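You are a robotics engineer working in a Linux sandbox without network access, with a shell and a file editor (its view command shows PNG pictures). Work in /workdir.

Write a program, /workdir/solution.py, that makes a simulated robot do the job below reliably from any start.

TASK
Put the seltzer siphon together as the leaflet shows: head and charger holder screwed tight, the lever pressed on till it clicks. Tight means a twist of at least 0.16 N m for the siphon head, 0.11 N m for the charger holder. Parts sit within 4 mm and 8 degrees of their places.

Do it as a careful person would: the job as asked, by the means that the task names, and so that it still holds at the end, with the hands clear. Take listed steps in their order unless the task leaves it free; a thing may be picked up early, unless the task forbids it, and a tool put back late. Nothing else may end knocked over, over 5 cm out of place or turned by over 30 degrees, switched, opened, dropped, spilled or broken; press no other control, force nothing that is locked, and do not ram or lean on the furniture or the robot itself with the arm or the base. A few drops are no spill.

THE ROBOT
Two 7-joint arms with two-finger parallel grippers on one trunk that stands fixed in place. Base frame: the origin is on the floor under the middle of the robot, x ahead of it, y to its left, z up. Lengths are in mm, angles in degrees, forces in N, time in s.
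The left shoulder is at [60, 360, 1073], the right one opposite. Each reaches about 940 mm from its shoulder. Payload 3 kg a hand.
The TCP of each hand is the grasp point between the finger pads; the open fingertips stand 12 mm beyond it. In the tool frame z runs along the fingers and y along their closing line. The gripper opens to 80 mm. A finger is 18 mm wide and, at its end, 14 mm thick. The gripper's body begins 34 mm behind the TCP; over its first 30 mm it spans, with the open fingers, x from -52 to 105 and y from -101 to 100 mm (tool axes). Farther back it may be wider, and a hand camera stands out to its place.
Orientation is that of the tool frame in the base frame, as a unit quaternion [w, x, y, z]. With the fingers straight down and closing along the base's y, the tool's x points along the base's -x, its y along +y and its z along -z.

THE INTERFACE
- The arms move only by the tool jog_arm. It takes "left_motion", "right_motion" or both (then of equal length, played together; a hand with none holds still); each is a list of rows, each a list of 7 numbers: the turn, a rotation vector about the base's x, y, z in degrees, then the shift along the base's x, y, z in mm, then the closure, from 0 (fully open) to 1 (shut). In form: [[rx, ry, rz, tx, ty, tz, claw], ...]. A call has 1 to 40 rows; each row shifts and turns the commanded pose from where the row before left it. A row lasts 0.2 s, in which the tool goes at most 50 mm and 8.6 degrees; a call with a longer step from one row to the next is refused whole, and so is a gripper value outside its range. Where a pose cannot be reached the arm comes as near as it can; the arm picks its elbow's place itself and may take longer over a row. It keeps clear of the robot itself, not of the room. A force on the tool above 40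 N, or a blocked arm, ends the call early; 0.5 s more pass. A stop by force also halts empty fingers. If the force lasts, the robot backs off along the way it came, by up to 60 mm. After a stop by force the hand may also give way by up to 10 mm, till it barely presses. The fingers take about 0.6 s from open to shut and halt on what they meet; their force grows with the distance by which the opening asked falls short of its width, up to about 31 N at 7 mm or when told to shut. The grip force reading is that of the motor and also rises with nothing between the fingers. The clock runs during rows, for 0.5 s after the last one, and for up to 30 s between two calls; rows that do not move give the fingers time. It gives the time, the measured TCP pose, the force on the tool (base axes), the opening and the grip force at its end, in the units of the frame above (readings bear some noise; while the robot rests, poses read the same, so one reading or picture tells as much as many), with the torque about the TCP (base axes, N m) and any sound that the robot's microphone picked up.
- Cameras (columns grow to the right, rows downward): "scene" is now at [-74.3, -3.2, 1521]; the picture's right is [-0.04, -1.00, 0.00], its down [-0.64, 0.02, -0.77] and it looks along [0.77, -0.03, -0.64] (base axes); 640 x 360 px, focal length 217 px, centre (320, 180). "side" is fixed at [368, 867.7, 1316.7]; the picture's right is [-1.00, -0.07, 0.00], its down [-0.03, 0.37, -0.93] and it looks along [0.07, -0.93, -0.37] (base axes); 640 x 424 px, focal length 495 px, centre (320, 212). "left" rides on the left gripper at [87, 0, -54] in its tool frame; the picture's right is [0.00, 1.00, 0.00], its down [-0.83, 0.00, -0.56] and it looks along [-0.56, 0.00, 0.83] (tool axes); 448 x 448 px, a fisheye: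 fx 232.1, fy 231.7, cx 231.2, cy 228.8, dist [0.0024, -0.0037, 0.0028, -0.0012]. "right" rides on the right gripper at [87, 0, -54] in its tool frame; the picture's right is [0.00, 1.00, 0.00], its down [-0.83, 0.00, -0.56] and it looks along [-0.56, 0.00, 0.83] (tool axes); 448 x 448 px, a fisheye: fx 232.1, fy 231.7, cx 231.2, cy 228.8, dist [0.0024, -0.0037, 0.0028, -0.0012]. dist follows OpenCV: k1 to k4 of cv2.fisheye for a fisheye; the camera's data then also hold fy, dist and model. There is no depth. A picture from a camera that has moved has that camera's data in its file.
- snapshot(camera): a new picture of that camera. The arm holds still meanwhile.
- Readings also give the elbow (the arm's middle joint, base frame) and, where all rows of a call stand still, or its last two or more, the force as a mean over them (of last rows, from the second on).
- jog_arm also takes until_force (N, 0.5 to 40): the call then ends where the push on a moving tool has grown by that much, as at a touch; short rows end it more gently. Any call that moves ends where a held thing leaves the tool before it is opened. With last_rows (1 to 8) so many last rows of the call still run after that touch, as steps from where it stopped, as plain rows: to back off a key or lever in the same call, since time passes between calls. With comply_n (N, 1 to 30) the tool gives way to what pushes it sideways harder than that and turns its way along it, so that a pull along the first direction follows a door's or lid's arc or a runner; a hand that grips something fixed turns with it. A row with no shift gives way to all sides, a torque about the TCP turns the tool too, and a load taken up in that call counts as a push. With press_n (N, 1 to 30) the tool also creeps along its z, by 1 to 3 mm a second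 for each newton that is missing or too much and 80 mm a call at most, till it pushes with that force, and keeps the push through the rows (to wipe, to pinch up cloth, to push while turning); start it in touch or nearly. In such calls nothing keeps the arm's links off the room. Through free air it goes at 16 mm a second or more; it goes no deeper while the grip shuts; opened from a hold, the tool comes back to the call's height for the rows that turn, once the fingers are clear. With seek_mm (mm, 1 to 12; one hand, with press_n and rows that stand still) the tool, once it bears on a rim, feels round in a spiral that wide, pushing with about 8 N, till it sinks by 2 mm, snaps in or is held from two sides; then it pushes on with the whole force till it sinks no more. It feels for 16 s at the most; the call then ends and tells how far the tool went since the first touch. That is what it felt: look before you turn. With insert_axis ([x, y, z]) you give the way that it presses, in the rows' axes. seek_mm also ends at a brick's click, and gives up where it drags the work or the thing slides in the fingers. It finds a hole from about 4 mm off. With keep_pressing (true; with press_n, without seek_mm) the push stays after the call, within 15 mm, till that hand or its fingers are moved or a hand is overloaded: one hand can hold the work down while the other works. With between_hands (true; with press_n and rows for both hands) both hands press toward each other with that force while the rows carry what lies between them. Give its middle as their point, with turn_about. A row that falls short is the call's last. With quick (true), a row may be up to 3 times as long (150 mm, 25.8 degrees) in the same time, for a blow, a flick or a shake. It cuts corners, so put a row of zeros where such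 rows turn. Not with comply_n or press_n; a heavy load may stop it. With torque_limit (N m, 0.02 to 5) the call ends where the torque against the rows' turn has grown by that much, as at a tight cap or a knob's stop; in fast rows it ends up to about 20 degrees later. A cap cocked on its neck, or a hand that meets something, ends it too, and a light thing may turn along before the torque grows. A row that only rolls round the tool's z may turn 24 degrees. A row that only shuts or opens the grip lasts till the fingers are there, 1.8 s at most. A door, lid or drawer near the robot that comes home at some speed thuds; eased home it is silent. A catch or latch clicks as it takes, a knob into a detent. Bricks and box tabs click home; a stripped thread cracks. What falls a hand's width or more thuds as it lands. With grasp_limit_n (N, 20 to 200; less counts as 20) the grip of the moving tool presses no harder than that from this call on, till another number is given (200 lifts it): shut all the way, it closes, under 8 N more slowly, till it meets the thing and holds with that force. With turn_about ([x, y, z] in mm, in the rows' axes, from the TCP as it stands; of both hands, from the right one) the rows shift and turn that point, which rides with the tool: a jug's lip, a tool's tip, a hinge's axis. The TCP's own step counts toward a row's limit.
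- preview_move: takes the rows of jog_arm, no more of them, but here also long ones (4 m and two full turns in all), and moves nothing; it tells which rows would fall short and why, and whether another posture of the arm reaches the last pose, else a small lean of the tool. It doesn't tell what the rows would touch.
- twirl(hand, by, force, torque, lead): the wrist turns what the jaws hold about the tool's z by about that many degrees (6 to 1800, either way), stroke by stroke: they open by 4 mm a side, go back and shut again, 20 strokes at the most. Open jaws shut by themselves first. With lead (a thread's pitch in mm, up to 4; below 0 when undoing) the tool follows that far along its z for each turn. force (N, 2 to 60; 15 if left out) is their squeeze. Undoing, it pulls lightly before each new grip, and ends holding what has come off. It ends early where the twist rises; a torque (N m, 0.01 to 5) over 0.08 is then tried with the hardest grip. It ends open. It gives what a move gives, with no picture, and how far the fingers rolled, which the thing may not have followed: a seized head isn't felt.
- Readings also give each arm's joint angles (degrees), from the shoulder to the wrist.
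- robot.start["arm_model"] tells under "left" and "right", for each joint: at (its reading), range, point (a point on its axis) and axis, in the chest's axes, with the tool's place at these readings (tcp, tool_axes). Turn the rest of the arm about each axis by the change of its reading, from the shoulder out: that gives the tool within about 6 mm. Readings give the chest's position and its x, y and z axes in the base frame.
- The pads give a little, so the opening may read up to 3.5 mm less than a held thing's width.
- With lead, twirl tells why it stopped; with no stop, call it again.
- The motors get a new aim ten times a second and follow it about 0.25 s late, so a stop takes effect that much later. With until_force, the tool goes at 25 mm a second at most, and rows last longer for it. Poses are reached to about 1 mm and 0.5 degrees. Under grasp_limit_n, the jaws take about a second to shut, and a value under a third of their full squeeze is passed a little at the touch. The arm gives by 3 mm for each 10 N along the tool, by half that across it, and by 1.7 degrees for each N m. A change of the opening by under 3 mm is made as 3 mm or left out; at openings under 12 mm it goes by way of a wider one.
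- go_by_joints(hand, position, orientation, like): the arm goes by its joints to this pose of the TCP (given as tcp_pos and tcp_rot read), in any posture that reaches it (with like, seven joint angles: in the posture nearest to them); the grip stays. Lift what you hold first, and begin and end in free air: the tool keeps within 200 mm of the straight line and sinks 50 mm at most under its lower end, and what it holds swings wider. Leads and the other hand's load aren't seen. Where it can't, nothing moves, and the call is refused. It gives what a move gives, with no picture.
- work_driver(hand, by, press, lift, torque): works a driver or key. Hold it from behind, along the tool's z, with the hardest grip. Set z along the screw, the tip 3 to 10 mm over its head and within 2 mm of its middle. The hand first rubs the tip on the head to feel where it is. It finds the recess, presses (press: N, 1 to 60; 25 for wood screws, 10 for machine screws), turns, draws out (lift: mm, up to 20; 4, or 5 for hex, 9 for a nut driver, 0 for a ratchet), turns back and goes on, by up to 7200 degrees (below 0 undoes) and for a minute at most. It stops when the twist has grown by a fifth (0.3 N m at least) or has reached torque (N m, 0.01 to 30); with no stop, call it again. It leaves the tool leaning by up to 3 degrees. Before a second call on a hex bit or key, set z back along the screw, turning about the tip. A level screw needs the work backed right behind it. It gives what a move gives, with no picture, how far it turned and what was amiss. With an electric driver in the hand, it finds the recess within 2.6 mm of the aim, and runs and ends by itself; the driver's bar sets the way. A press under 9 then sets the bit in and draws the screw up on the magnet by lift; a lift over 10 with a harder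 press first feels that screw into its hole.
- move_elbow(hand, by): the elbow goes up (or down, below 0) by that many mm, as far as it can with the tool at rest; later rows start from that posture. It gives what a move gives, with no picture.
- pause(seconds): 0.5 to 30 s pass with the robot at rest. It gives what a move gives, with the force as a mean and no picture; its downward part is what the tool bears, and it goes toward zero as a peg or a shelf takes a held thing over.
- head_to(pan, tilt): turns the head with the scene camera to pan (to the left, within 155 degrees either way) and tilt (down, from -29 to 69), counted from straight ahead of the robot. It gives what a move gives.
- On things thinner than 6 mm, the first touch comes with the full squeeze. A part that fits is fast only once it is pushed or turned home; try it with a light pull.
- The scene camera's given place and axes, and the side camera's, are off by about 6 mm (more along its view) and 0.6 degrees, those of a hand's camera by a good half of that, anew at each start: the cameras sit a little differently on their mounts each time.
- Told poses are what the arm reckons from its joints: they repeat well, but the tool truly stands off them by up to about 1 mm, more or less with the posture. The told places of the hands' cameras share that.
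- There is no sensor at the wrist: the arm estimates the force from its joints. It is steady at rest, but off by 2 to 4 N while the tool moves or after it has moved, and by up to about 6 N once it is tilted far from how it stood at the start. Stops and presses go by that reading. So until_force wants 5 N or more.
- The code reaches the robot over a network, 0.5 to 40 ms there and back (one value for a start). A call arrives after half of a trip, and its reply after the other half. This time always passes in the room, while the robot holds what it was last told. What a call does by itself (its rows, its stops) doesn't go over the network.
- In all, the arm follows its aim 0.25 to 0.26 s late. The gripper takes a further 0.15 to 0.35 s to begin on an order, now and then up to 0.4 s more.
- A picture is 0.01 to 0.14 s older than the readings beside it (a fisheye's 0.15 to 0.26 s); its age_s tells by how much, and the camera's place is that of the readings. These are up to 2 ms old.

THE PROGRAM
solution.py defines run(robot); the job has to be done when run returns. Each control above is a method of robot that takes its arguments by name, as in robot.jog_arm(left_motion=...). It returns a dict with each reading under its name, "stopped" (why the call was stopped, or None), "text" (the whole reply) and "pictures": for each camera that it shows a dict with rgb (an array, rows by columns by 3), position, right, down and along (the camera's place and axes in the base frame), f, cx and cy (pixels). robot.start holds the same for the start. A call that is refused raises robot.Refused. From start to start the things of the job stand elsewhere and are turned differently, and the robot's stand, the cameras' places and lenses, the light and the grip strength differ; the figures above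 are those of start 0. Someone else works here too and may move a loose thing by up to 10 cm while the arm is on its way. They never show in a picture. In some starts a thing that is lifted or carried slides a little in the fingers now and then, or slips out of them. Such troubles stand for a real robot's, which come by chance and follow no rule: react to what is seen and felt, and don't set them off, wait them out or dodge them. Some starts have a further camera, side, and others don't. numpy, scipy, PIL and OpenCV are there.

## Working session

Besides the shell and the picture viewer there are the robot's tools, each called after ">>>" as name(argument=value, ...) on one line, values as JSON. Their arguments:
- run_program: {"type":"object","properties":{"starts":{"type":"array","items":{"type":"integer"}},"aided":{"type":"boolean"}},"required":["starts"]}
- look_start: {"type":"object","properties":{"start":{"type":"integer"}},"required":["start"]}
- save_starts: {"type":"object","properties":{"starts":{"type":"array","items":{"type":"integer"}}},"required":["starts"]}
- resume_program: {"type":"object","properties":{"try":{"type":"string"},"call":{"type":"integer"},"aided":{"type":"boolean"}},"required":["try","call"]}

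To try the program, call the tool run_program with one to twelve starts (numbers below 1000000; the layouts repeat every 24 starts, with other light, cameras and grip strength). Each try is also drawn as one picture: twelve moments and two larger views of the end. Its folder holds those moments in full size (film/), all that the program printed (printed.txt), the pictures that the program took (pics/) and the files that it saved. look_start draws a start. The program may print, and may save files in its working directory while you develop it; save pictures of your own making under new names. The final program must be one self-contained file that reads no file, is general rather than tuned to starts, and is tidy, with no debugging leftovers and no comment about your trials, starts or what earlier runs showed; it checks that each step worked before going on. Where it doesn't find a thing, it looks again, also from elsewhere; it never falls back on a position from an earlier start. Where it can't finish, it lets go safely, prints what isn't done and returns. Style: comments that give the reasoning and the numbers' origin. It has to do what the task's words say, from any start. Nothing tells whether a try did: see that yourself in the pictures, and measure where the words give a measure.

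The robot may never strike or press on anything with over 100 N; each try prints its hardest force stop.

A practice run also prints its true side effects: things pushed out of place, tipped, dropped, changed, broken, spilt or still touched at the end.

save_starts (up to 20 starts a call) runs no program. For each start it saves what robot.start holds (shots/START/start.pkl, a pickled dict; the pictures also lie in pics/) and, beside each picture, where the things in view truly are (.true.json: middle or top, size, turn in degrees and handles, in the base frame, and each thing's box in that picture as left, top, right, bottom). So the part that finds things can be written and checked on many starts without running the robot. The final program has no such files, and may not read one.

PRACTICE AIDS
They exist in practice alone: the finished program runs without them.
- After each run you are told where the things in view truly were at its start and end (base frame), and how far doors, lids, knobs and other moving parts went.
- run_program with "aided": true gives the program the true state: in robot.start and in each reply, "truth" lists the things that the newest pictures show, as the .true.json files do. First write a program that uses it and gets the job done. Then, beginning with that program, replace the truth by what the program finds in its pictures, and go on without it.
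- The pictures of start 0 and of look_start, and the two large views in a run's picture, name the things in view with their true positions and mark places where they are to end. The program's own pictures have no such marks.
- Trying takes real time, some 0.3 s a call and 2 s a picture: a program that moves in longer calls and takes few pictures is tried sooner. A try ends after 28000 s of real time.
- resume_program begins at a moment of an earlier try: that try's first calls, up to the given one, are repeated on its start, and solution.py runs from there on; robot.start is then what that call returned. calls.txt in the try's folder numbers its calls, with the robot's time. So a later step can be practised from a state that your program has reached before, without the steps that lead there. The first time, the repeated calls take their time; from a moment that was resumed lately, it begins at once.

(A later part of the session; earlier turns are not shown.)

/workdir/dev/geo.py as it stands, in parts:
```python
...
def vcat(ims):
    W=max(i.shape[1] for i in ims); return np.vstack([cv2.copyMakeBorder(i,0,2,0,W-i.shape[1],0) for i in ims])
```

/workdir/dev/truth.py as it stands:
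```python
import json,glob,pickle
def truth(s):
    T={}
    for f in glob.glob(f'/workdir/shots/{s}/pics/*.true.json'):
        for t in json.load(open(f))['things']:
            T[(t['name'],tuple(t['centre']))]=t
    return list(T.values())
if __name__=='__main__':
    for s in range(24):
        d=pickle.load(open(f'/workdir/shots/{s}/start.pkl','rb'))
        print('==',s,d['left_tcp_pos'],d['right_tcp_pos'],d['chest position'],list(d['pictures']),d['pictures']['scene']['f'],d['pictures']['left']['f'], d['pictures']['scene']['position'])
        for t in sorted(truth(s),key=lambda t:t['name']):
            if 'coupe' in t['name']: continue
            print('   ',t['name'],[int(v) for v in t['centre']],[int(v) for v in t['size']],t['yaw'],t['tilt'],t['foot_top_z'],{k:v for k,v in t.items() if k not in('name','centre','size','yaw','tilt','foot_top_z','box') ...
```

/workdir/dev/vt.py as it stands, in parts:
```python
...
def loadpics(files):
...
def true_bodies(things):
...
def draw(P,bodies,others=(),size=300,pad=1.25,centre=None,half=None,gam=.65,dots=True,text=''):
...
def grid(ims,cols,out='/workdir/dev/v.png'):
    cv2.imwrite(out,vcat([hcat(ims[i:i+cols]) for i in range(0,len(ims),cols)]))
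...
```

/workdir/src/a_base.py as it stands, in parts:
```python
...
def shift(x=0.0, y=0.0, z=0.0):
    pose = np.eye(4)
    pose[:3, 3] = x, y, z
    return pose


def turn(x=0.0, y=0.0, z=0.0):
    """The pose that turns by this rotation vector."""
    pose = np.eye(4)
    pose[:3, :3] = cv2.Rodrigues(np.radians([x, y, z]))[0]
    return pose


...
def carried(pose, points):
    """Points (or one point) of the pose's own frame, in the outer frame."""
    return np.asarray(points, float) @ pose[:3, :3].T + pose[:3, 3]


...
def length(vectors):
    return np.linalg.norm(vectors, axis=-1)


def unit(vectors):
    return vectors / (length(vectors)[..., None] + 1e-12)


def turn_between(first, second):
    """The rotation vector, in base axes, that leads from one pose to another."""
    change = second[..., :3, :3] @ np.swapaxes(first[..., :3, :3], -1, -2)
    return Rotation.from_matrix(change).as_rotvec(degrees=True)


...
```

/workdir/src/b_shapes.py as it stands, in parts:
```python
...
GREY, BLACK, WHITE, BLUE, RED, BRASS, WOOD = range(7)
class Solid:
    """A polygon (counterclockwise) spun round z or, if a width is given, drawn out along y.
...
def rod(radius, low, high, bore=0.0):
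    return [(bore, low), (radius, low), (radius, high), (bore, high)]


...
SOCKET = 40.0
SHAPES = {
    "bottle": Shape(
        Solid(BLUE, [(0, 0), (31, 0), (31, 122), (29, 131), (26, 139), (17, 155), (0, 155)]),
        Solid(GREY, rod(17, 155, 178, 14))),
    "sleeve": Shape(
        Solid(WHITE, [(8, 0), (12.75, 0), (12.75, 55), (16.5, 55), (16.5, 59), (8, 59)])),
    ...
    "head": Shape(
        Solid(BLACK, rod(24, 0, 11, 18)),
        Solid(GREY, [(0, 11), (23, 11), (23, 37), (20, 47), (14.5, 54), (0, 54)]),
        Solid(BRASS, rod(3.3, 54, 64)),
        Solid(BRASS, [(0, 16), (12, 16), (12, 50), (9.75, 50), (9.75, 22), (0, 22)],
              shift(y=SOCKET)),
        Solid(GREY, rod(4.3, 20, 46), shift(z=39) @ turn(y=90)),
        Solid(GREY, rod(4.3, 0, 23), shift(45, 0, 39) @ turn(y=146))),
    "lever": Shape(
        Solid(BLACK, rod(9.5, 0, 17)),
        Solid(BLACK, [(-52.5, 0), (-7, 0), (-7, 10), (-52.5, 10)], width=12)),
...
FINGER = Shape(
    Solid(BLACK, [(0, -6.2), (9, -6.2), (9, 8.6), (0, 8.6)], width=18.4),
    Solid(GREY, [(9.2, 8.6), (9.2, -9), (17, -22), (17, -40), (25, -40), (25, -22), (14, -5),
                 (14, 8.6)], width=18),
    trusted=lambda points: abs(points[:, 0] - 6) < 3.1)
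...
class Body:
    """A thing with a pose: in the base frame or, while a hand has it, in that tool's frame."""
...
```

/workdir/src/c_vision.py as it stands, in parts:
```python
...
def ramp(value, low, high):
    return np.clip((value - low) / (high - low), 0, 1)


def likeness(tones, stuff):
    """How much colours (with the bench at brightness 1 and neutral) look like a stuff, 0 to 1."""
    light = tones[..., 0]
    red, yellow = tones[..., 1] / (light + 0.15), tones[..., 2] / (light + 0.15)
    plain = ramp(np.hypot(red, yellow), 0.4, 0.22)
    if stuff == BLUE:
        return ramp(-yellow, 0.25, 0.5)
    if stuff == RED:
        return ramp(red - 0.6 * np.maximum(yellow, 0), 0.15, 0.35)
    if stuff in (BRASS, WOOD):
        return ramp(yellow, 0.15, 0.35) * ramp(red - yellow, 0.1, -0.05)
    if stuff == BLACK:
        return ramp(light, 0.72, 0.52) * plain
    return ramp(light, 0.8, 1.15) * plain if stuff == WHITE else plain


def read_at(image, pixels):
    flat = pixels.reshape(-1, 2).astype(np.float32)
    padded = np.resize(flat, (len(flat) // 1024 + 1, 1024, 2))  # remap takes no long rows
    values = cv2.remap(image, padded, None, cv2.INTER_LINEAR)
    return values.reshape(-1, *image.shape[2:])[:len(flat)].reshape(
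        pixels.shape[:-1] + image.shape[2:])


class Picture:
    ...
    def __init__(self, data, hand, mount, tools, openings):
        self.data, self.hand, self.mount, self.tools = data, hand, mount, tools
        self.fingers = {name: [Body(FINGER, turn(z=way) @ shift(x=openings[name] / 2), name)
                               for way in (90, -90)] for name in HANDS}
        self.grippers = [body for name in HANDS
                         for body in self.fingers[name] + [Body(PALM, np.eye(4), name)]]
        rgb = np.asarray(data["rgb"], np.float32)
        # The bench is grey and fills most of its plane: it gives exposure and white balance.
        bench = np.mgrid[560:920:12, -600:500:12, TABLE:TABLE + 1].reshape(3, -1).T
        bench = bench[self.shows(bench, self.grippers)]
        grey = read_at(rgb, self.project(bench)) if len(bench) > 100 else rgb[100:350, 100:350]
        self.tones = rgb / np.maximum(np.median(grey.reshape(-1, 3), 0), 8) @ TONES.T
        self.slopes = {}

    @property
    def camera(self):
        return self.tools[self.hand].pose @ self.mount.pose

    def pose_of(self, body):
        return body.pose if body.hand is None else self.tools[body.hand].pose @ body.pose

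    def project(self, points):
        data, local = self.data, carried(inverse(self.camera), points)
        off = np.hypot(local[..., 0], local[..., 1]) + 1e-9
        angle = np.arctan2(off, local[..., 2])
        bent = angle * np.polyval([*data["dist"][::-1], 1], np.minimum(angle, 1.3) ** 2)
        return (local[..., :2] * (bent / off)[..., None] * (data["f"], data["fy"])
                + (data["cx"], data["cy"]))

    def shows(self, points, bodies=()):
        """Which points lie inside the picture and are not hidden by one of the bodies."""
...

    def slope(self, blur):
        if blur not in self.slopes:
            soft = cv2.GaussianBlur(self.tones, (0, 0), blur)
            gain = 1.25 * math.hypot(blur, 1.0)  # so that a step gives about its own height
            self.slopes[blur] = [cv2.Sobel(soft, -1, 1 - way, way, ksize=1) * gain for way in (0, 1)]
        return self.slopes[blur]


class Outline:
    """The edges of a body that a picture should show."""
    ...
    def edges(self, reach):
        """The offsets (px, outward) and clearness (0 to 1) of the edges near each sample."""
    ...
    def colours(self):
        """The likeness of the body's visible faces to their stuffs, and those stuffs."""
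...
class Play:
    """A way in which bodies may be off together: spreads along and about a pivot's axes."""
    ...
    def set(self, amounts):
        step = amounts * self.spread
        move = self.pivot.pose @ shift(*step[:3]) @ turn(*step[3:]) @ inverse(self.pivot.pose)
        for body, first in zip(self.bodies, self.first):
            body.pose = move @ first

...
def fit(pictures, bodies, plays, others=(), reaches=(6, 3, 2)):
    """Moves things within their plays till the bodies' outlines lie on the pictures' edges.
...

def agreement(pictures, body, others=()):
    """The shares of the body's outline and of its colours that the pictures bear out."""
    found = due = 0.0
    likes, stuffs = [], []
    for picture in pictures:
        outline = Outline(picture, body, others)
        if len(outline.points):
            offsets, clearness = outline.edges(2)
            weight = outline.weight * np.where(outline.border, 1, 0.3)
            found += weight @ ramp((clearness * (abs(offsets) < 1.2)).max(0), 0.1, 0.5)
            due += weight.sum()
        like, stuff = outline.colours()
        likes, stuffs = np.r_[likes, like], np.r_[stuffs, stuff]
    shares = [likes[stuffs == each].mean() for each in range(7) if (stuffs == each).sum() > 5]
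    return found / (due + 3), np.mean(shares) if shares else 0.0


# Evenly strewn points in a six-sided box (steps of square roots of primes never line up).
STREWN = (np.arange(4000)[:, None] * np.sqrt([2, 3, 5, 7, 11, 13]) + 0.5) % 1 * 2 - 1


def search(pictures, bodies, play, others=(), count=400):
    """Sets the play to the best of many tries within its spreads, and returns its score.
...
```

```bash
cd /workdir && python3 - <<'E'
f='src/b_shapes.py'; s=open(f).read()
s=s.replace("[(0, -6.2), (9, -6.2), (9, 8.6), (0, 8.6)]","[(0, -4.8), (9, -4.8), (9, 10), (0, 10)]")
s=s.replace("""[(9.2, 8.6), (9.2, -9), (17, -22), (17, -40), (25, -40), (25, -22), (14, -5),
                 (14, 8.6)]""","""[(9.2, 10), (9.2, -8), (17, -21), (17, -40), (25, -40), (25, -21), (14, -4),
                 (14, 10)]""")
s=s.replace("Solid(BLACK, rod(24, 0, 11, 18))","Solid(BLACK, rod(23.7, 0.7, 11.7, 18))")
s=s.replace("[(0, 11), (23, 11), (23, 37), (20, 47), (14.5, 54), (0, 54)]","[(0, 11.7), (23, 11.7), (23, 37), (20, 47), (14.3, 54), (0, 54)]")
s=s.replace("[(0, 16), (12, 16), (12, 50), (9.75, 50), (9.75, 22), (0, 22)]","[(0, 16), (12, 16), (12, 49.5), (9.75, 49.5), (9.75, 22), (0, 22)]")
s=s.replace("rod(4.3, 20, 46), shift(z=39)","rod(4, 20, 47), shift(z=37)").replace("rod(4.3, 0, 23), shift(45, 0, 39) @ turn(y=146)","rod(4, 0, 23), shift(46, 0, 37) @ turn(y=146)")
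s=s.replace("Solid(BLACK, rod(9.5, 0, 17)),","Solid(BLACK, [(0, 0), (9.3, 0), (9.3, 14.5), (7.5, 17), (0, 17)]),")
open(f,'w').write(s)
E
cat > src/d_find.py <<'E'

# ---------------------------------------------------------------------------- finding things

STEP = 4.0
BENCH_X, BENCH_Y = np.arange(510, 1040, STEP), np.arange(-760, 560, STEP)


def bench_plane(height):
    return np.stack(np.broadcast_arrays(BENCH_X[:, None], BENCH_Y, height), -1)


def resting(name, *turns):
    """The poses in which a part, turned in these ways, rests on the bench at the origin."""
    return [shift(z=TABLE - carried(way, SHAPES[name].points)[:, 2].min()) @ way for way in turns]


# What gives each thing away: its stuff, and the middle and radius of the patch made of it.
SIGNS = {"bottle": (BLUE, (0, 0, 80), 31), "rack": (WOOD, (0, 0, 30), 28),
         "seal": (RED, (0, 0, 3), 15), "head": (BRASS, (0, SOCKET, 36), 11),
         "holder": (BLACK, (0, 0, 28), 18), "charger": (BRASS, (0, 0, 42), 9),
         "lever": (BLACK, (-18, 0, 6), 12), "sleeve": (WHITE, (0, 0, 40), 14),
         "tube": (GREY, (0, 0, 162), 12)}
UPRIGHT, LYING = np.eye(4), turn(y=90)
SEAL_ON_PEG = shift(z=20)
IN_RACK = {"tube": [shift(z=6)], "sleeve": [shift(-55, 0, 20), shift(55, 0, 20)]}
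RESTS = {name: resting(name, UPRIGHT) for name in SIGNS}
RESTS["holder"] = resting("holder", LYING, UPRIGHT)
RESTS["seal"] = [shift(z=TABLE) @ SEAL_ON_PEG]


def laid_on_plane(pictures, height, image_of):
    """Each picture's image on a level plane; masked where that camera doesn't see the plane."""
    plane = bench_plane(height)
    layers = []
    for picture in pictures:
        pixels = picture.project(plane)
        steep = unit(picture.camera[:3, 3] - plane)[..., 2] > 0.42
        layers.append(np.ma.array(read_at(image_of(picture), pixels),
                                  mask=~steep | (read_at(picture.clear(), pixels) < 1)))
    return np.ma.stack(layers)


def suspects(pictures, stuff, height, radius, count=6):
    """Points at this height where the pictures agree on a patch of the stuff, best first."""
    like = laid_on_plane(pictures, height, lambda picture: likeness(picture.tones, stuff))
    like = (like.sum(0).filled(0) / (like.count(0) + 0.3)) ** 2
    size = radius / STEP
    patch = ndimage.gaussian_filter(like, 0.6 * size) - ndimage.gaussian_filter(like, 2 * size)
    peaks = (patch == ndimage.maximum_filter(patch, int(2 * size) + 3)) & (patch > 0.03)
    return bench_plane(height)[peaks][np.argsort(-patch[peaks])]


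def best_views(pictures, body, others, count):
    """The pictures that show the body largest and least hidden."""
    def merit(picture):
        points = carried(picture.pose_of(body), body.shape.points[:30])
        seen = picture.shows(points, [*picture.grippers, *others]).mean()
        return seen ** 2 / length(points[0] - picture.camera[:3, 3])

    merits = [merit(picture) for picture in pictures]
    return [pictures[n] for n in np.argsort(merits)[::-1][:count] if merits[n] > 0.3 * max(merits)]


def is_round(name, pose):
    """Whether turning the part about the vertical changes nothing."""
    return name not in ("head", "lever", "rack") and abs(pose[2, 2]) > 0.95


def guesses(name, pictures, others, rests):
    """Rough poses for a part: each suspect patch with the turn that suits the edges best."""
    stuff, sign, radius = SIGNS[name]
    patches = [[point for point in suspects(pictures, stuff, carried(rest, sign)[2], radius)
                if not any(other.covers(point) for other in others)] for rest in rests]
    for rank, (rest, points) in itertools.product(range(6), zip(rests, patches)):
        for point in points[rank:rank + 1]:
            pivot, tries = shift(*point), []
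            centred = shift(*-carried(rest, sign)) @ rest
            views = best_views(pictures, Body(SHAPES[name], pivot @ centred), others, 2)
            slack = min(0.3 * length(SHAPES[name].high - SHAPES[name].low), 40)
            for yaw in [0] if is_round(name, rest) else range(0, 360, 20):
                body = Body(SHAPES[name], pivot @ turn(z=yaw) @ centred)
                play = Play([body], [slack, 8, 0, 0, 0, 11], pivot @ turn(z=yaw))
                tries.append((search(views, lambda _, body=body: [body], play), body.pose))
            # The ends of a long part look much alike, so the runners-up get their chance.
            yield [pose for _, pose in sorted(tries, key=lambda each: -each[0])[:4]]


def settled(name, pose, pictures, others, slack=3.0):
    """The part fitted to the pictures near a pose, and how well they bear it out (0 to 1)."""
    body = Body(SHAPES[name], pose)
    views = best_views(pictures, body, others, 4)
    spread = np.array([1, 1, 0, 0, 0, 0 if is_round(name, pose) else 1.5])
    search(views, lambda _: [body], Play([body], slack * spread, shift(*body.middle)), others)
    fit(views, [body], [Play([body], 2 * spread, shift(*body.middle))], others, (3, 2))
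    return body, agreement(views, body, others)


def find(name, pictures, others, rests):
    """The part, if the pictures show it anywhere on the bench."""
    best, most = None, FOUND
    for poses in guesses(name, pictures, others, rests):
        for pose in poses:
            body, score = settled(name, pose, pictures, others)
            if score > most:
                best, most = body, score
        if most > SURE:
            break
    return best

E
python3 - <<'E'
f='/workdir/src/c_vision.py'; s=open(f).read()
s=s.replace('''    def slope(self, blur):''','''    def clear(self):
        """An image that is 1 where the camera looks past the grippers."""
        if self.unhidden is None:
            image = np.zeros(self.tones.shape[:2], np.float32)
            cv2.circle(image, (round(self.data["cx"]), round(self.data["cy"])),
                       round(1.06 * self.data["f"]), 1, -1)
            for body in self.grippers:
                for solid in body.shape.solids:
                    pixels = self.project(carried(self.pose_of(body), solid.samples[:, 0]))
                    for pixel in pixels[(abs(pixels) < 600).all(1)].astype(int).tolist():
                        cv2.circle(image, pixel, 13 if body.hand == self.hand else 5, 0, -1)
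            self.unhidden = image
        return self.unhidden

    def slope(self, blur):''')
s=s.replace("        self.slopes = {}\n","        self.slopes, self.unhidden = {}, None\n")
a=s.index('def agreement('); b=s.index('# Evenly strewn')
s=s[:a]+'''def agreement(pictures, body, others=()):
    """How well the pictures bear out the body's outline and its colours, from 0 to 1."""
    found = due = 0.0
    likes, stuffs = [], []
    for picture in pictures:
        outline = Outline(picture, body, others)
        if len(outline.points):
            offsets, clearness = outline.edges(2)
            weight = outline.weight * np.where(outline.border, 1, 0.3)
            found += weight @ ramp((clearness * (abs(offsets) < 1.2)).max(0), 0.1, 0.5)
            due += weight.sum()
        like, stuff = outline.colours()
        likes, stuffs = np.r_[likes, like], np.r_[stuffs, stuff]
    shares = [likes[stuffs == each].mean() for each in set(stuffs) if (stuffs == each).sum() > 5]
    return found / (due + 3) * (np.mean(shares) if shares else 0.0)


FOUND, SURE = 0.4, 0.7


'''+s[b:]
open(f,'w').write(s)
f='/workdir/src/b_shapes.py'; s=open(f).read()
s=s.rstrip()+'''

    def covers(self, point):
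        """Whether the point lies over or under the body, or within 8 mm of that."""
        return length(carried(self.pose, self.shape.points)[:, :2] - point[:2]).min() < 8

'''
open(f,'w').write(s)
E
cat > dev/t8.py <<'E'
from vt import *
import collections
def calibrate(pics,mounts):
    for h in mounts:
        own=[p for p in pics if p.hand==h]
        search(own,lambda p:p.fingers[h],Play([mounts[h]],[10,10,8,0,0,0],mounts[h].pose),count=2000)
        fit(own,[],[Play([mounts[h]],[3,3,3,.1,.1,.1])])
if __name__=='__main__':
  G=collections.defaultdict(list); W=collections.defaultdict(list); RK=collections.defaultdict(list); FL=[]
  for d in sorted(glob.glob('/workdir/runs/023*'))[int(sys.argv[1])::2]:
    s=int(d[-2:]); t=time.time()
    pics,mounts,told=loadpics(sorted(glob.glob(d+'/s0*.pkl'))); calibrate(pics,mounts)
    B=true_bodies(truth(s%24)); others=[]
    for k in ('bottle','rack','seal','head','holder','charger','lever'):
        good=0;bad=0;rk=None;flip=0
        for i,poses in enumerate(guesses(k,pics,others,RESTS[k])):
            for pose in poses:
                b,sc=settled(k,pose,pics,others)
                near=length(b.middle-B[k].middle)<6
                ok=near and (is_round(k,b.pose) and is_round(k,B[k].pose) or length(turn_between(b.pose,B[k].pose))<8 or k=='rack' and length(turn_between(b.pose,B[k].pose))>172)
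                if ok: good=max(good,sc); rk=i if rk is None else rk
                elif length(b.middle-B[k].middle)<30: flip=max(flip,sc)
                else: bad=max(bad,sc)
        G[k].append(good); W[k].append(bad); RK[k].append((rk,round(float(flip),2)))
        others+=[B[k]]+([B['peg']] if k=='seal' else [])
    print(s,round(time.time()-t),end='; ',flush=True)
  print()
  for k in G: print(k,np.array(G[k]),np.array(W[k]),RK[k])
E
cd dev && (OMP_NUM_THREADS=1 python3 t8.py 0 > /tmp/a.txt 2>&1 & OMP_NUM_THREADS=1 python3 t8.py 1 > /tmp/b.txt 2>&1; wait; cat /tmp/a.txt /tmp/b.txt)
```

```text
48 13; 50 12; 53 12; 57 13; 60 11; 67 10; 
bottle [0.78 0.72 0.72 0.55 0.56 0.69] [0 0 0 0 0 0] [(0, 0.0), (0, 0.0), (0, 0.0), (0, 0.0), (0, 0.0), (0, 0.0)]
rack [0.49 0.54 0.59 0.62 0.68 0.53] [0.29 0.32 0.15 0.21 0.35 0.11] [(0, 0.0), (1, 0.28), (1, 0.0), (0, 0.0), (0, 0.0), (0, 0.0)]
seal [0.76 0.79 0.85 0.77 0.77 0.62] [0 0 0 0 0 0] [(0, 0.0), (0, 0.0), (0, 0.0), (0, 0.0), (0, 0.0), (0, 0.0)]
head [0.55 0.69 0.68 0.62 0.55 0.45] [0.28 0.25 0.25 0.22 0.24 0.25] [(0, 0.39), (0, 0.37), (0, 0.0), (0, 0.32), (0, 0.28), (2, 0.0)]
holder [0.64 0.88 0.86 0.86 0.5  0.58] [0.32 0.42 0.38 0.41 0.38 0.33] [(0, 0.6), (0, 0.71), (2, 0.67), (0, 0.68), (4, 0.42), (6, 0.5)]
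charger [0.63 0.78 0.82 0.74 0.68 0.57] [0.32 0.14 0.22 0.33 0.22 0.18] [(0, 0.0), (0, 0.0), (1, 0.0), (0, 0.0), (1, 0.0), (0, 0.0)]
lever [0.72 0.83 0.91 0.75 0.   0.81] [0.46 0.46 0.66 0.65 0.53 0.56] [(0, 0.45), (0, 0.51), (0, 0.49), (0, 0.57), (None, 0.0), (0, 0.41)]
49 14; 51 13; 56 13; 59 12; 65 11; 69 10; 
bottle [0.59 0.54 0.53 0.62 0.72 0.51] [0 0 0 0 0 0] [(0, 0.0), (0, 0.0), (0, 0.0), (0, 0.0), (0, 0.0), (0, 0.0)]
rack [0.59 0.63 0.   0.   0.   0.44] [0.28 0.22 0.33 0.29 0.32 0.12] [(0, 0.33), (0, 0.0), (None, 0.33), (None, 0.32), (None, 0.37), (0, 0.0)]
seal [0.77 0.73 0.86 0.73 0.86 0.59] [0.   0.   0.   0.   0.02 0.  ] [(0, 0.0), (0, 0.0), (0, 0.0), (0, 0.0), (0, 0.0), (0, 0.0)]
head [0.49 0.57 0.59 0.54 0.66 0.51] [0.17 0.26 0.22 0.25 0.32 0.25] [(0, 0.0), (1, 0.28), (0, 0.27), (0, 0.27), (0, 0.49), (0, 0.0)]
holder [0.58 0.58 0.73 0.65 0.75 0.54] [0.41 0.4  0.42 0.39 0.34 0.31] [(2, 0.53), (2, 0.47), (0, 0.77), (0, 0.54), (0, 0.65), (10, 0.5)]
charger [0.63 0.79 0.9  0.77 0.75 0.68] [0.24 0.27 0.35 0.31 0.23 0.17] [(0, 0.0), (0, 0.0), (0, 0.0), (5, 0.0), (0, 0.0), (0, 0.0)]
lever [0.64 0.62 0.81 0.49 0.8  0.48] [0.51 0.67 0.67 0.43 0.5  0.54] [(0, 0.38), (0, 0.4), (0, 0.44), (2, 0.34), (0, 0.56), (2, 0.35)]
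```

```bash
cd /workdir/dev && cat > t9.py <<'E'
from t8 import *
ims=[]
for s in map(int,sys.argv[1:]):
    pics,mounts,told=loadpics(sorted(glob.glob(f'/workdir/runs/023_start{s}/s0*.pkl'))); calibrate(pics,mounts)
    row=[]
    def show(m): 
        m=np.clip(m*255,0,255).astype(np.uint8)[::-1,::-1]; m=cv2.resize(m,None,fx=1.4,fy=1.4); return m if m.ndim==3 else cv2.cvtColor(m,cv2.COLOR_GRAY2BGR)
    row.append(show(np.stack([laid_on_plane(pics,740,lambda p:p.data['rgb'][...,c].astype(np.float32)/200).mean(0).filled(0) for c in(2,1,0)],-1)))
    row.append(show(laid_on_plane(pics,740,lambda p:p.tones[...,0]).count(0)/8))
    for st,z in((WOOD,760),(BLACK,740)):
        like=laid_on_plane(pics,z,lambda p:likeness(p.tones,st)); row.append(show((like.sum(0).filled(0)/(like.count(0)+.3))**2))
    ims+=row
grid(ims,4)
E
python3 t9.py 56 59 60 65 69
```

```text
(no output)
```

View /workdir/dev/v.png

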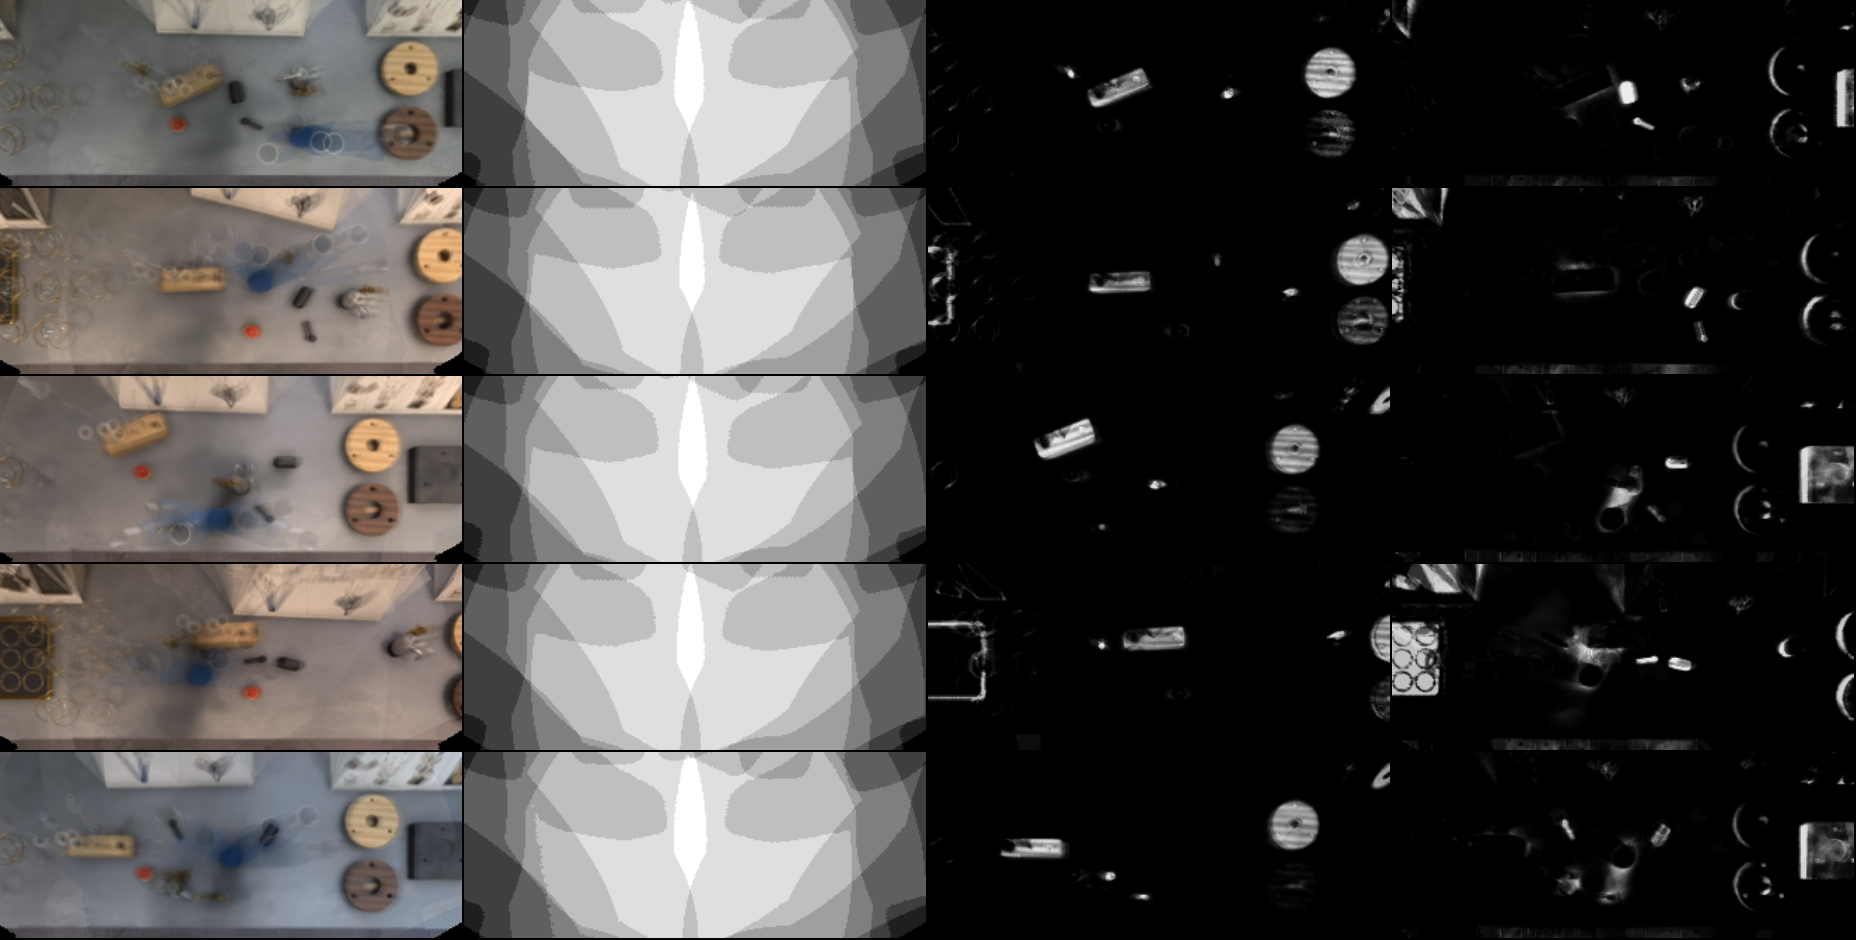

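```bash
cd /workdir && python3 - <<'E'
f='/workdir/src/c_vision.py'; s=open(f).read()
a=s.index('    def clear(self):'); b=s.index('    def slope(self, blur):')
s=s[:a]+'''    def clear(self, bodies=()):
        """An image that is 1 where the camera looks past the grippers and these bodies."""
        image = np.zeros(self.tones.shape[:2], np.float32)
        cv2.circle(image, (round(self.data["cx"]), round(self.data["cy"])),
                   round(1.06 * self.data["f"]), 1, -1)
        for body in [*self.grippers, *bodies]:
            for solid in body.shape.solids:
                points = carried(self.pose_of(body), solid.samples[::7, 0])
                pixels = self.project(points)[unit(points - self.camera[:3, 3])
                                              @ self.camera[:3, 2] > 0.1]
                if len(pixels):
                    cv2.fillConvexPoly(image, cv2.convexHull(pixels.astype(np.int32)), 0)
        return cv2.erode(image, np.ones((7, 7)))

'''+s[b:]
s=s.replace("return ramp(light, 0.72, 0.52) * plain","return ramp(light, 0.9, 0.65) * plain")
a=s.index('def agreement('); b=s.index('FOUND, SURE')
s=s[:a]+'''def agreement(pictures, body, others=()):
    """How well the pictures bear out the body's outline and its colours, from 0 to 1."""
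    found = due = 0.0
    likes, stuffs = [], []
    for picture in pictures:
        outline = Outline(picture, body, others)
        if len(outline.points):
            offsets, clearness = outline.edges(2)
            weight = outline.weight * np.where(outline.border, 1, 0.2)
            found += weight @ (ramp(clearness, 0.15, 0.7) * ramp(abs(offsets), 1.8, 0.6)).max(0)
            due += weight.sum()
        like, stuff = outline.colours()
        likes, stuffs = np.r_[likes, like], np.r_[stuffs, stuff]
    shares = [likes[stuffs == each].mean() for each in set(stuffs) if (stuffs == each).sum() > 5]
    return found / (due + 3) * ramp(min(shares, default=0.0), 0.05, 0.5)


'''+s[b:]
open(f,'w').write(s)
f='/workdir/src/d_find.py'; s=open(f).read()
a=s.index('def laid_on_plane('); b=s.index('def best_views(')
s=s[:a]+'''def laid_on_plane(pictures, images, height):
    """The pictures' images on a level plane: NaN where it is out of sight or seen too flatly."""
    plane = bench_plane(height)
    return np.array([np.where(unit(picture.camera[:3, 3] - plane)[..., 2] > 0.42,
                              read_at(image, picture.project(plane), np.nan), np.nan)
                     for picture, image in zip(pictures, images)])


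def patches(picture, stuff, others):
    """An image of where the stuff may be: NaN where known things are in the way."""
    like = likeness(picture.tones, stuff)
    if stuff in (BLACK, WHITE):
        # These count where they stand out from what is around, which shadows don't.
        light = cv2.GaussianBlur(picture.tones[..., 0], (0, 0), 1) + 0.02
        around = cv2.morphologyEx(light, cv2.MORPH_CLOSE if stuff == BLACK else cv2.MORPH_OPEN,
                                  cv2.getStructuringElement(cv2.MORPH_ELLIPSE, (35, 35)))
        like = like * ramp(abs(np.log(light / around)), 0.2, 0.45)
    return np.where(picture.clear(others) > 0, like, np.nan).astype(np.float32)


def suspects(pictures, images, height, radius):
    """Points at this height where the images agree on a patch of this radius, best first."""
    layers = laid_on_plane(pictures, images, height)
    like = (np.nansum(layers, 0) / (np.isfinite(layers).sum(0) + 0.5)) ** 2
    size = radius / STEP
    patch = ndimage.gaussian_filter(like, 0.6 * size) - ndimage.gaussian_filter(like, 2 * size)
    peaks = (patch == ndimage.maximum_filter(patch, int(2 * size) + 3)) & (patch > 0.03)
    return bench_plane(height)[peaks][np.argsort(-patch[peaks])]


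'''+s[b:]
s=s.replace('''    patches = [[point for point in suspects(pictures, stuff, carried(rest, sign)[2], radius)
                if not any(other.covers(point) for other in others)] for rest in rests]
    for rank, (rest, points) in itertools.product(range(6), zip(rests, patches)):''','''    images = [patches(picture, stuff, others) for picture in pictures]
    places = [[point for point in suspects(pictures, images, carried(rest, sign)[2], radius)
               if not any(other.covers(point) for other in others)] for rest in rests]
    for rank, (rest, points) in itertools.product(range(6), zip(rests, places)):''')
s=s.replace("slack = min(0.3 * length(SHAPES[name].high - SHAPES[name].low), 40)","slack = 0.3 * np.ptp(carried(rest, SHAPES[name].points)[:, 0]) + 3")
s=s.replace("search(views, lambda _, body=body: [body], play), body.pose))","search(views, lambda _, body=body: [body], play, count=int(30 * slack)),\n                              body.pose))")
s=s.replace('"rack": (WOOD, (0, 0, 30), 28)','"rack": (WOOD, (0, 0, 30), 40)')
open(f,'w').write(s)
f='/workdir/src/c_vision.py'; s=open(f).read()
s=s.replace("def read_at(image, pixels):","def read_at(image, pixels, outside=0.0):").replace("cv2.remap(image, padded, None, cv2.INTER_LINEAR)","cv2.remap(image, padded, None, cv2.INTER_LINEAR, borderValue=outside)")
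open(f,'w').write(s)
f='/workdir/dev/t8.py'; s=open(f).read()
s=s.replace("others=[]\n","""others=[]
    B2=true_bodies(truth(s%24)); use=[B2[k] for k in('bottle','seal','rack')]
    fit(pics,use,[Play([m],[3,3,3,.4,.4,.4]) for m in mounts.values()]+[Play([b],[3,3,.1,0,0,2]) for b in use]+[Play([p.tools[p.hand] for p in g],[.5,.5,.5,.05,.05,.05]) for g in (pics[:3],pics[3:4],pics[4:7],pics[7:])],B2.values())
""")
s=s.replace("else: bad=max(bad,sc)","elif sc>bad: bad=sc; wh=b.middle").replace("        G[k].append","        if bad>.4: print('[',k,wh.round(),']',end='')\n        G[k].append")
open(f,'w').write(s)
E
cat > dev/par.sh <<'E'
#!/bin/bash
cd /workdir/dev; export OMP_NUM_THREADS=1 OPENBLAS_NUM_THREADS=1
python3 $1 0 ${@:2} > /tmp/a.txt 2>&1 & python3 $1 1 ${@:2} > /tmp/b.txt 2>&1; wait; cat /tmp/a.txt /tmp/b.txt
E
chmod +x dev/par.sh; dev/par.sh t8.py
```

```text
[ holder [1021.  572.  746.] ][ lever [ 911. -582.  738.] ]48 15; [ holder [ 802. -752.  746.] ][ lever [ 650. -583.  738.] ]50 13; [ holder [ 707. -677.  746.] ][ lever [ 710. -676.  738.] ]53 12; [ holder [ 707. -729.  746.] ][ lever [ 710. -730.  738.] ]57 13; [ holder [ 708. -628.  746.] ][ lever [ 711. -627.  738.] ]60 16; [ holder [ 709. -628.  746.] ][ lever [ 811. -626.  738.] ]67 13; 
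bottle [0.77 0.77 0.82 0.74 0.78 0.81] [0 0 0 0 0 0] [(0, 0.0), (0, 0.0), (0, 0.0), (0, 0.0), (0, 0.0), (0, 0.0)]
rack [0.88 0.9  0.85 0.9  0.9  0.88] [0.31 0.29 0.23 0.27 0.21 0.21] [(0, 0.0), (1, 0.0), (0, 0.0), (0, 0.0), (0, 0.0), (0, 0.0)]
seal [0.81 0.82 0.82 0.82 0.88 0.82] [0 0 0 0 0 0] [(0, 0.0), (0, 0.0), (0, 0.0), (0, 0.0), (0, 0.0), (0, 0.0)]
head [0.7  0.7  0.69 0.66 0.66 0.64] [0.4  0.3  0.32 0.32 0.25 0.21] [(0, 0.48), (0, 0.33), (0, 0.0), (0, 0.0), (0, 0.29), (0, 0.0)]
holder [0.86 0.93 0.73 0.79 0.89 0.94] [0.47 0.45 0.47 0.53 0.49 0.54] [(0, 0.65), (0, 0.71), (0, 0.6), (0, 0.68), (0, 0.77), (0, 0.76)]
charger [0.79 0.77 0.79 0.77 0.69 0.74] [0.22 0.29 0.25 0.38 0.39 0.34] [(0, 0.0), (0, 0.0), (0, 0.0), (0, 0.0), (0, 0.0), (0, 0.0)]
lever [0.91 0.9  0.91 0.8  0.89 0.89] [0.61 0.61 0.69 0.71 0.65 0.65] [(0, 0.61), (0, 0.58), (0, 0.63), (0, 0.57), (2, 0.59), (0, 0.61)]
[ holder [ 707. -727.  746.] ][ charger [ 657. -587.  762.] ][ lever [ 711. -728.  738.] ]49 15; [ holder [ 708. -724.  746.] ][ charger [ 657. -584.  762.] ][ lever [ 711. -725.  738.] ]51 13; [ holder [ 705. -728.  746.] ][ lever [ 709. -729.  738.] ]56 12; [ holder [687. 535. 746.] ][ charger [657. 533. 762.] ][ lever [ 691. -639.  738.] ]59 13; [ head [857. 526. 762.] ][ holder [976. 513. 746.] ][ lever [ 819. -738.  738.] ]65 15; [ holder [ 708. -628.  746.] ][ lever [ 711. -626.  738.] ]69 14; 
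bottle [0.74 0.85 0.81 0.81 0.79 0.81] [0 0 0 0 0 0] [(0, 0.0), (0, 0.0), (0, 0.0), (0, 0.0), (0, 0.0), (0, 0.0)]
rack [0.88 0.89 0.91 0.88 0.89 0.82] [0.26 0.3  0.29 0.32 0.34 0.17] [(0, 0.0), (0, 0.0), (1, 0.0), (1, 0.0), (0, 0.0), (0, 0.0)]
seal [0.87 0.87 0.85 0.87 0.85 0.84] [0.   0.   0.   0.   0.01 0.  ] [(0, 0.0), (0, 0.0), (0, 0.0), (0, 0.0), (0, 0.0), (0, 0.0)]
head [0.56 0.69 0.7  0.7  0.77 0.63] [0.22 0.28 0.24 0.27 0.47 0.27] [(0, 0.0), (1, 0.0), (0, 0.36), (0, 0.34), (1, 0.23), (0, 0.3)]
holder [0.78 0.88 0.74 0.93 0.93 0.9 ] [0.52 0.54 0.49 0.54 0.51 0.51] [(0, 0.75), (0, 0.73), (0, 0.77), (0, 0.72), (0, 0.76), (0, 0.71)]
charger [0.79 0.94 0.9  0.89 0.84 0.71] [0.42 0.4  0.37 0.56 0.38 0.3 ] [(0, 0.0), (0, 0.0), (0, 0.0), (0, 0.0), (0, 0.0), (0, 0.0)]
lever [0.88 0.87 0.89 0.95 0.89 0.92] [0.69 0.69 0.73 0.62 0.66 0.64] [(0, 0.55), (0, 0.6), (0, 0.64), (0, 0.64), (0, 0.62), (0, 0.61)]
```

```bash
cd /workdir && python3 - <<'E'
f='/workdir/src/c_vision.py'; s=open(f).read()
a=s.index('def agreement('); b=s.index('FOUND, SURE')
s=s[:a]+'''def agreement(pictures, body, others=()):
    """How well the pictures bear out the body's outline and its colours, from 0 to 1.

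    The outline has to show on all sides: one long edge of something else is not enough.
    """
    found, due, likes, stuffs = np.zeros(6), np.zeros(6), [], []
    for picture in pictures:
        outline = Outline(picture, body, others)
        if len(outline.points):
            offsets, clearness = outline.edges(2)
            hit = (ramp(clearness, 0.15, 0.7) * ramp(abs(offsets), 1.8, 0.6)).max(0)
            weight = outline.weight * np.where(outline.border, 1, 0.2)
            outward = np.einsum("njp,np->jn", outline.flow, outline.normal)
            sector = np.floor(np.arctan2(outward[1], outward[0]) * 3 / np.pi).astype(int) % 6
            found += np.bincount(sector, weight * hit, 6)
            due += np.bincount(sector, weight, 6)
        like, stuff = outline.colours()
        likes, stuffs = np.r_[likes, like], np.r_[stuffs, stuff]
    if due.sum() < 8:
        return 0.0
    edges = np.average(np.sqrt(found / (due + 1e-9)), weights=np.sqrt(due)) ** 2
    shares = [likes[stuffs == each].mean() for each in set(stuffs) if (stuffs == each).sum() > 5]
    return edges * ramp(min(shares, default=0.0), 0.05, 0.5)


'''+s[b:]
open(f,'w').write(s)
f='/workdir/dev/t8.py'; s=open(f).read()
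s=s.replace("if ok: good=max(good,sc);","if ok and sc>good: gb=b\n                if ok: good=max(good,sc);")
s=s.replace("        G[k].append","        if k=='holder' and good<.82: FL+=[draw(P,[gb],others,size=220,text=str(s)) for P in best_views(pics,gb,others,4)]\n        G[k].append").replace("if bad>.4:","if bad>.55:")
s+="  if FL: grid(FL,8,'/tmp/f%s.png'%sys.argv[1])\n"
open(f,'w').write(s)
E
dev/par.sh t8.py; cd dev; python3 -c "
from geo import *
cv2.imwrite('v.png',vcat([cv2.imread('/tmp/f0.png'),cv2.imread('/tmp/f1.png')]))"
```

```text
[ lever [ 726. -583.  738.] ]48 15; [ lever [ 650. -583.  738.] ]50 16; [ lever [ 710. -676.  738.] ]53 17; [ lever [ 710. -729.  738.] ]57 17; [ lever [ 711. -627.  738.] ]60 17; [ lever [ 811. -626.  738.] ]67 15; 
bottle [0.76 0.76 0.81 0.75 0.77 0.81] [0 0 0 0 0 0] [(0, 0.0), (0, 0.0), (0, 0.0), (0, 0.0), (0, 0.0), (0, 0.0)]
rack [0.87 0.91 0.87 0.89 0.9  0.87] [0.33 0.29 0.23 0.27 0.18 0.2 ] [(0, 0.0), (1, 0.0), (0, 0.0), (0, 0.0), (0, 0.0), (0, 0.0)]
seal [0.82 0.83 0.83 0.83 0.88 0.82] [0 0 0 0 0 0] [(0, 0.0), (0, 0.0), (0, 0.0), (0, 0.0), (0, 0.0), (0, 0.0)]
head [0.7  0.7  0.69 0.66 0.67 0.64] [0.4  0.3  0.32 0.31 0.24 0.21] [(0, 0.47), (0, 0.33), (0, 0.0), (0, 0.0), (0, 0.29), (0, 0.0)]
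holder [0.88 0.94 0.75 0.79 0.89 0.94] [0.43 0.41 0.4  0.42 0.39 0.44] [(0, 0.66), (0, 0.67), (0, 0.58), (0, 0.64), (0, 0.72), (0, 0.74)]
charger [0.81 0.78 0.78 0.77 0.69 0.73] [0.22 0.3  0.25 0.35 0.36 0.33] [(0, 0.0), (0, 0.0), (0, 0.0), (0, 0.0), (0, 0.0), (0, 0.0)]
lever [0.91 0.91 0.9  0.79 0.91 0.89] [0.58 0.6  0.66 0.68 0.61 0.59] [(0, 0.59), (0, 0.56), (0, 0.6), (0, 0.55), (2, 0.56), (0, 0.59)]
[ lever [ 711. -728.  738.] ]49 16; [ lever [ 711. -725.  738.] ]51 16; [ lever [ 807. -729.  738.] ]56 16; [ holder [687. 535. 746.] ][ charger [657. 533. 762.] ][ lever [ 818. -637.  738.] ]59 16; [ lever [ 819. -738.  738.] ]65 16; [ lever [ 711. -626.  738.] ]69 16; 
bottle [0.74 0.85 0.81 0.81 0.79 0.8 ] [0 0 0 0 0 0] [(0, 0.0), (0, 0.0), (0, 0.0), (0, 0.0), (0, 0.0), (0, 0.0)]
rack [0.88 0.89 0.92 0.89 0.88 0.81] [0.26 0.3  0.29 0.34 0.37 0.18] [(0, 0.0), (0, 0.0), (1, 0.0), (1, 0.0), (0, 0.0), (0, 0.0)]
seal [0.88 0.88 0.86 0.88 0.86 0.85] [0.   0.   0.   0.   0.01 0.  ] [(0, 0.0), (0, 0.0), (0, 0.0), (0, 0.0), (0, 0.0), (0, 0.0)]
head [0.55 0.7  0.69 0.71 0.77 0.63] [0.22 0.28 0.24 0.27 0.48 0.28] [(0, 0.0), (1, 0.0), (0, 0.36), (0, 0.34), (1, 0.23), (0, 0.29)]
holder [0.78 0.88 0.75 0.94 0.93 0.91] [0.4  0.44 0.43 0.59 0.52 0.46] [(0, 0.74), (0, 0.71), (0, 0.77), (0, 0.7), (0, 0.71), (0, 0.69)]
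charger [0.8  0.96 0.92 0.9  0.86 0.71] [0.4  0.39 0.37 0.57 0.39 0.3 ] [(0, 0.0), (0, 0.0), (0, 0.0), (0, 0.0), (0, 0.0), (0, 0.0)]
lever [0.88 0.87 0.9  0.95 0.89 0.92] [0.66 0.67 0.7  0.61 0.65 0.61] [(0, 0.51), (0, 0.59), (0, 0.63), (0, 0.65), (0, 0.61), (0, 0.58)]
```

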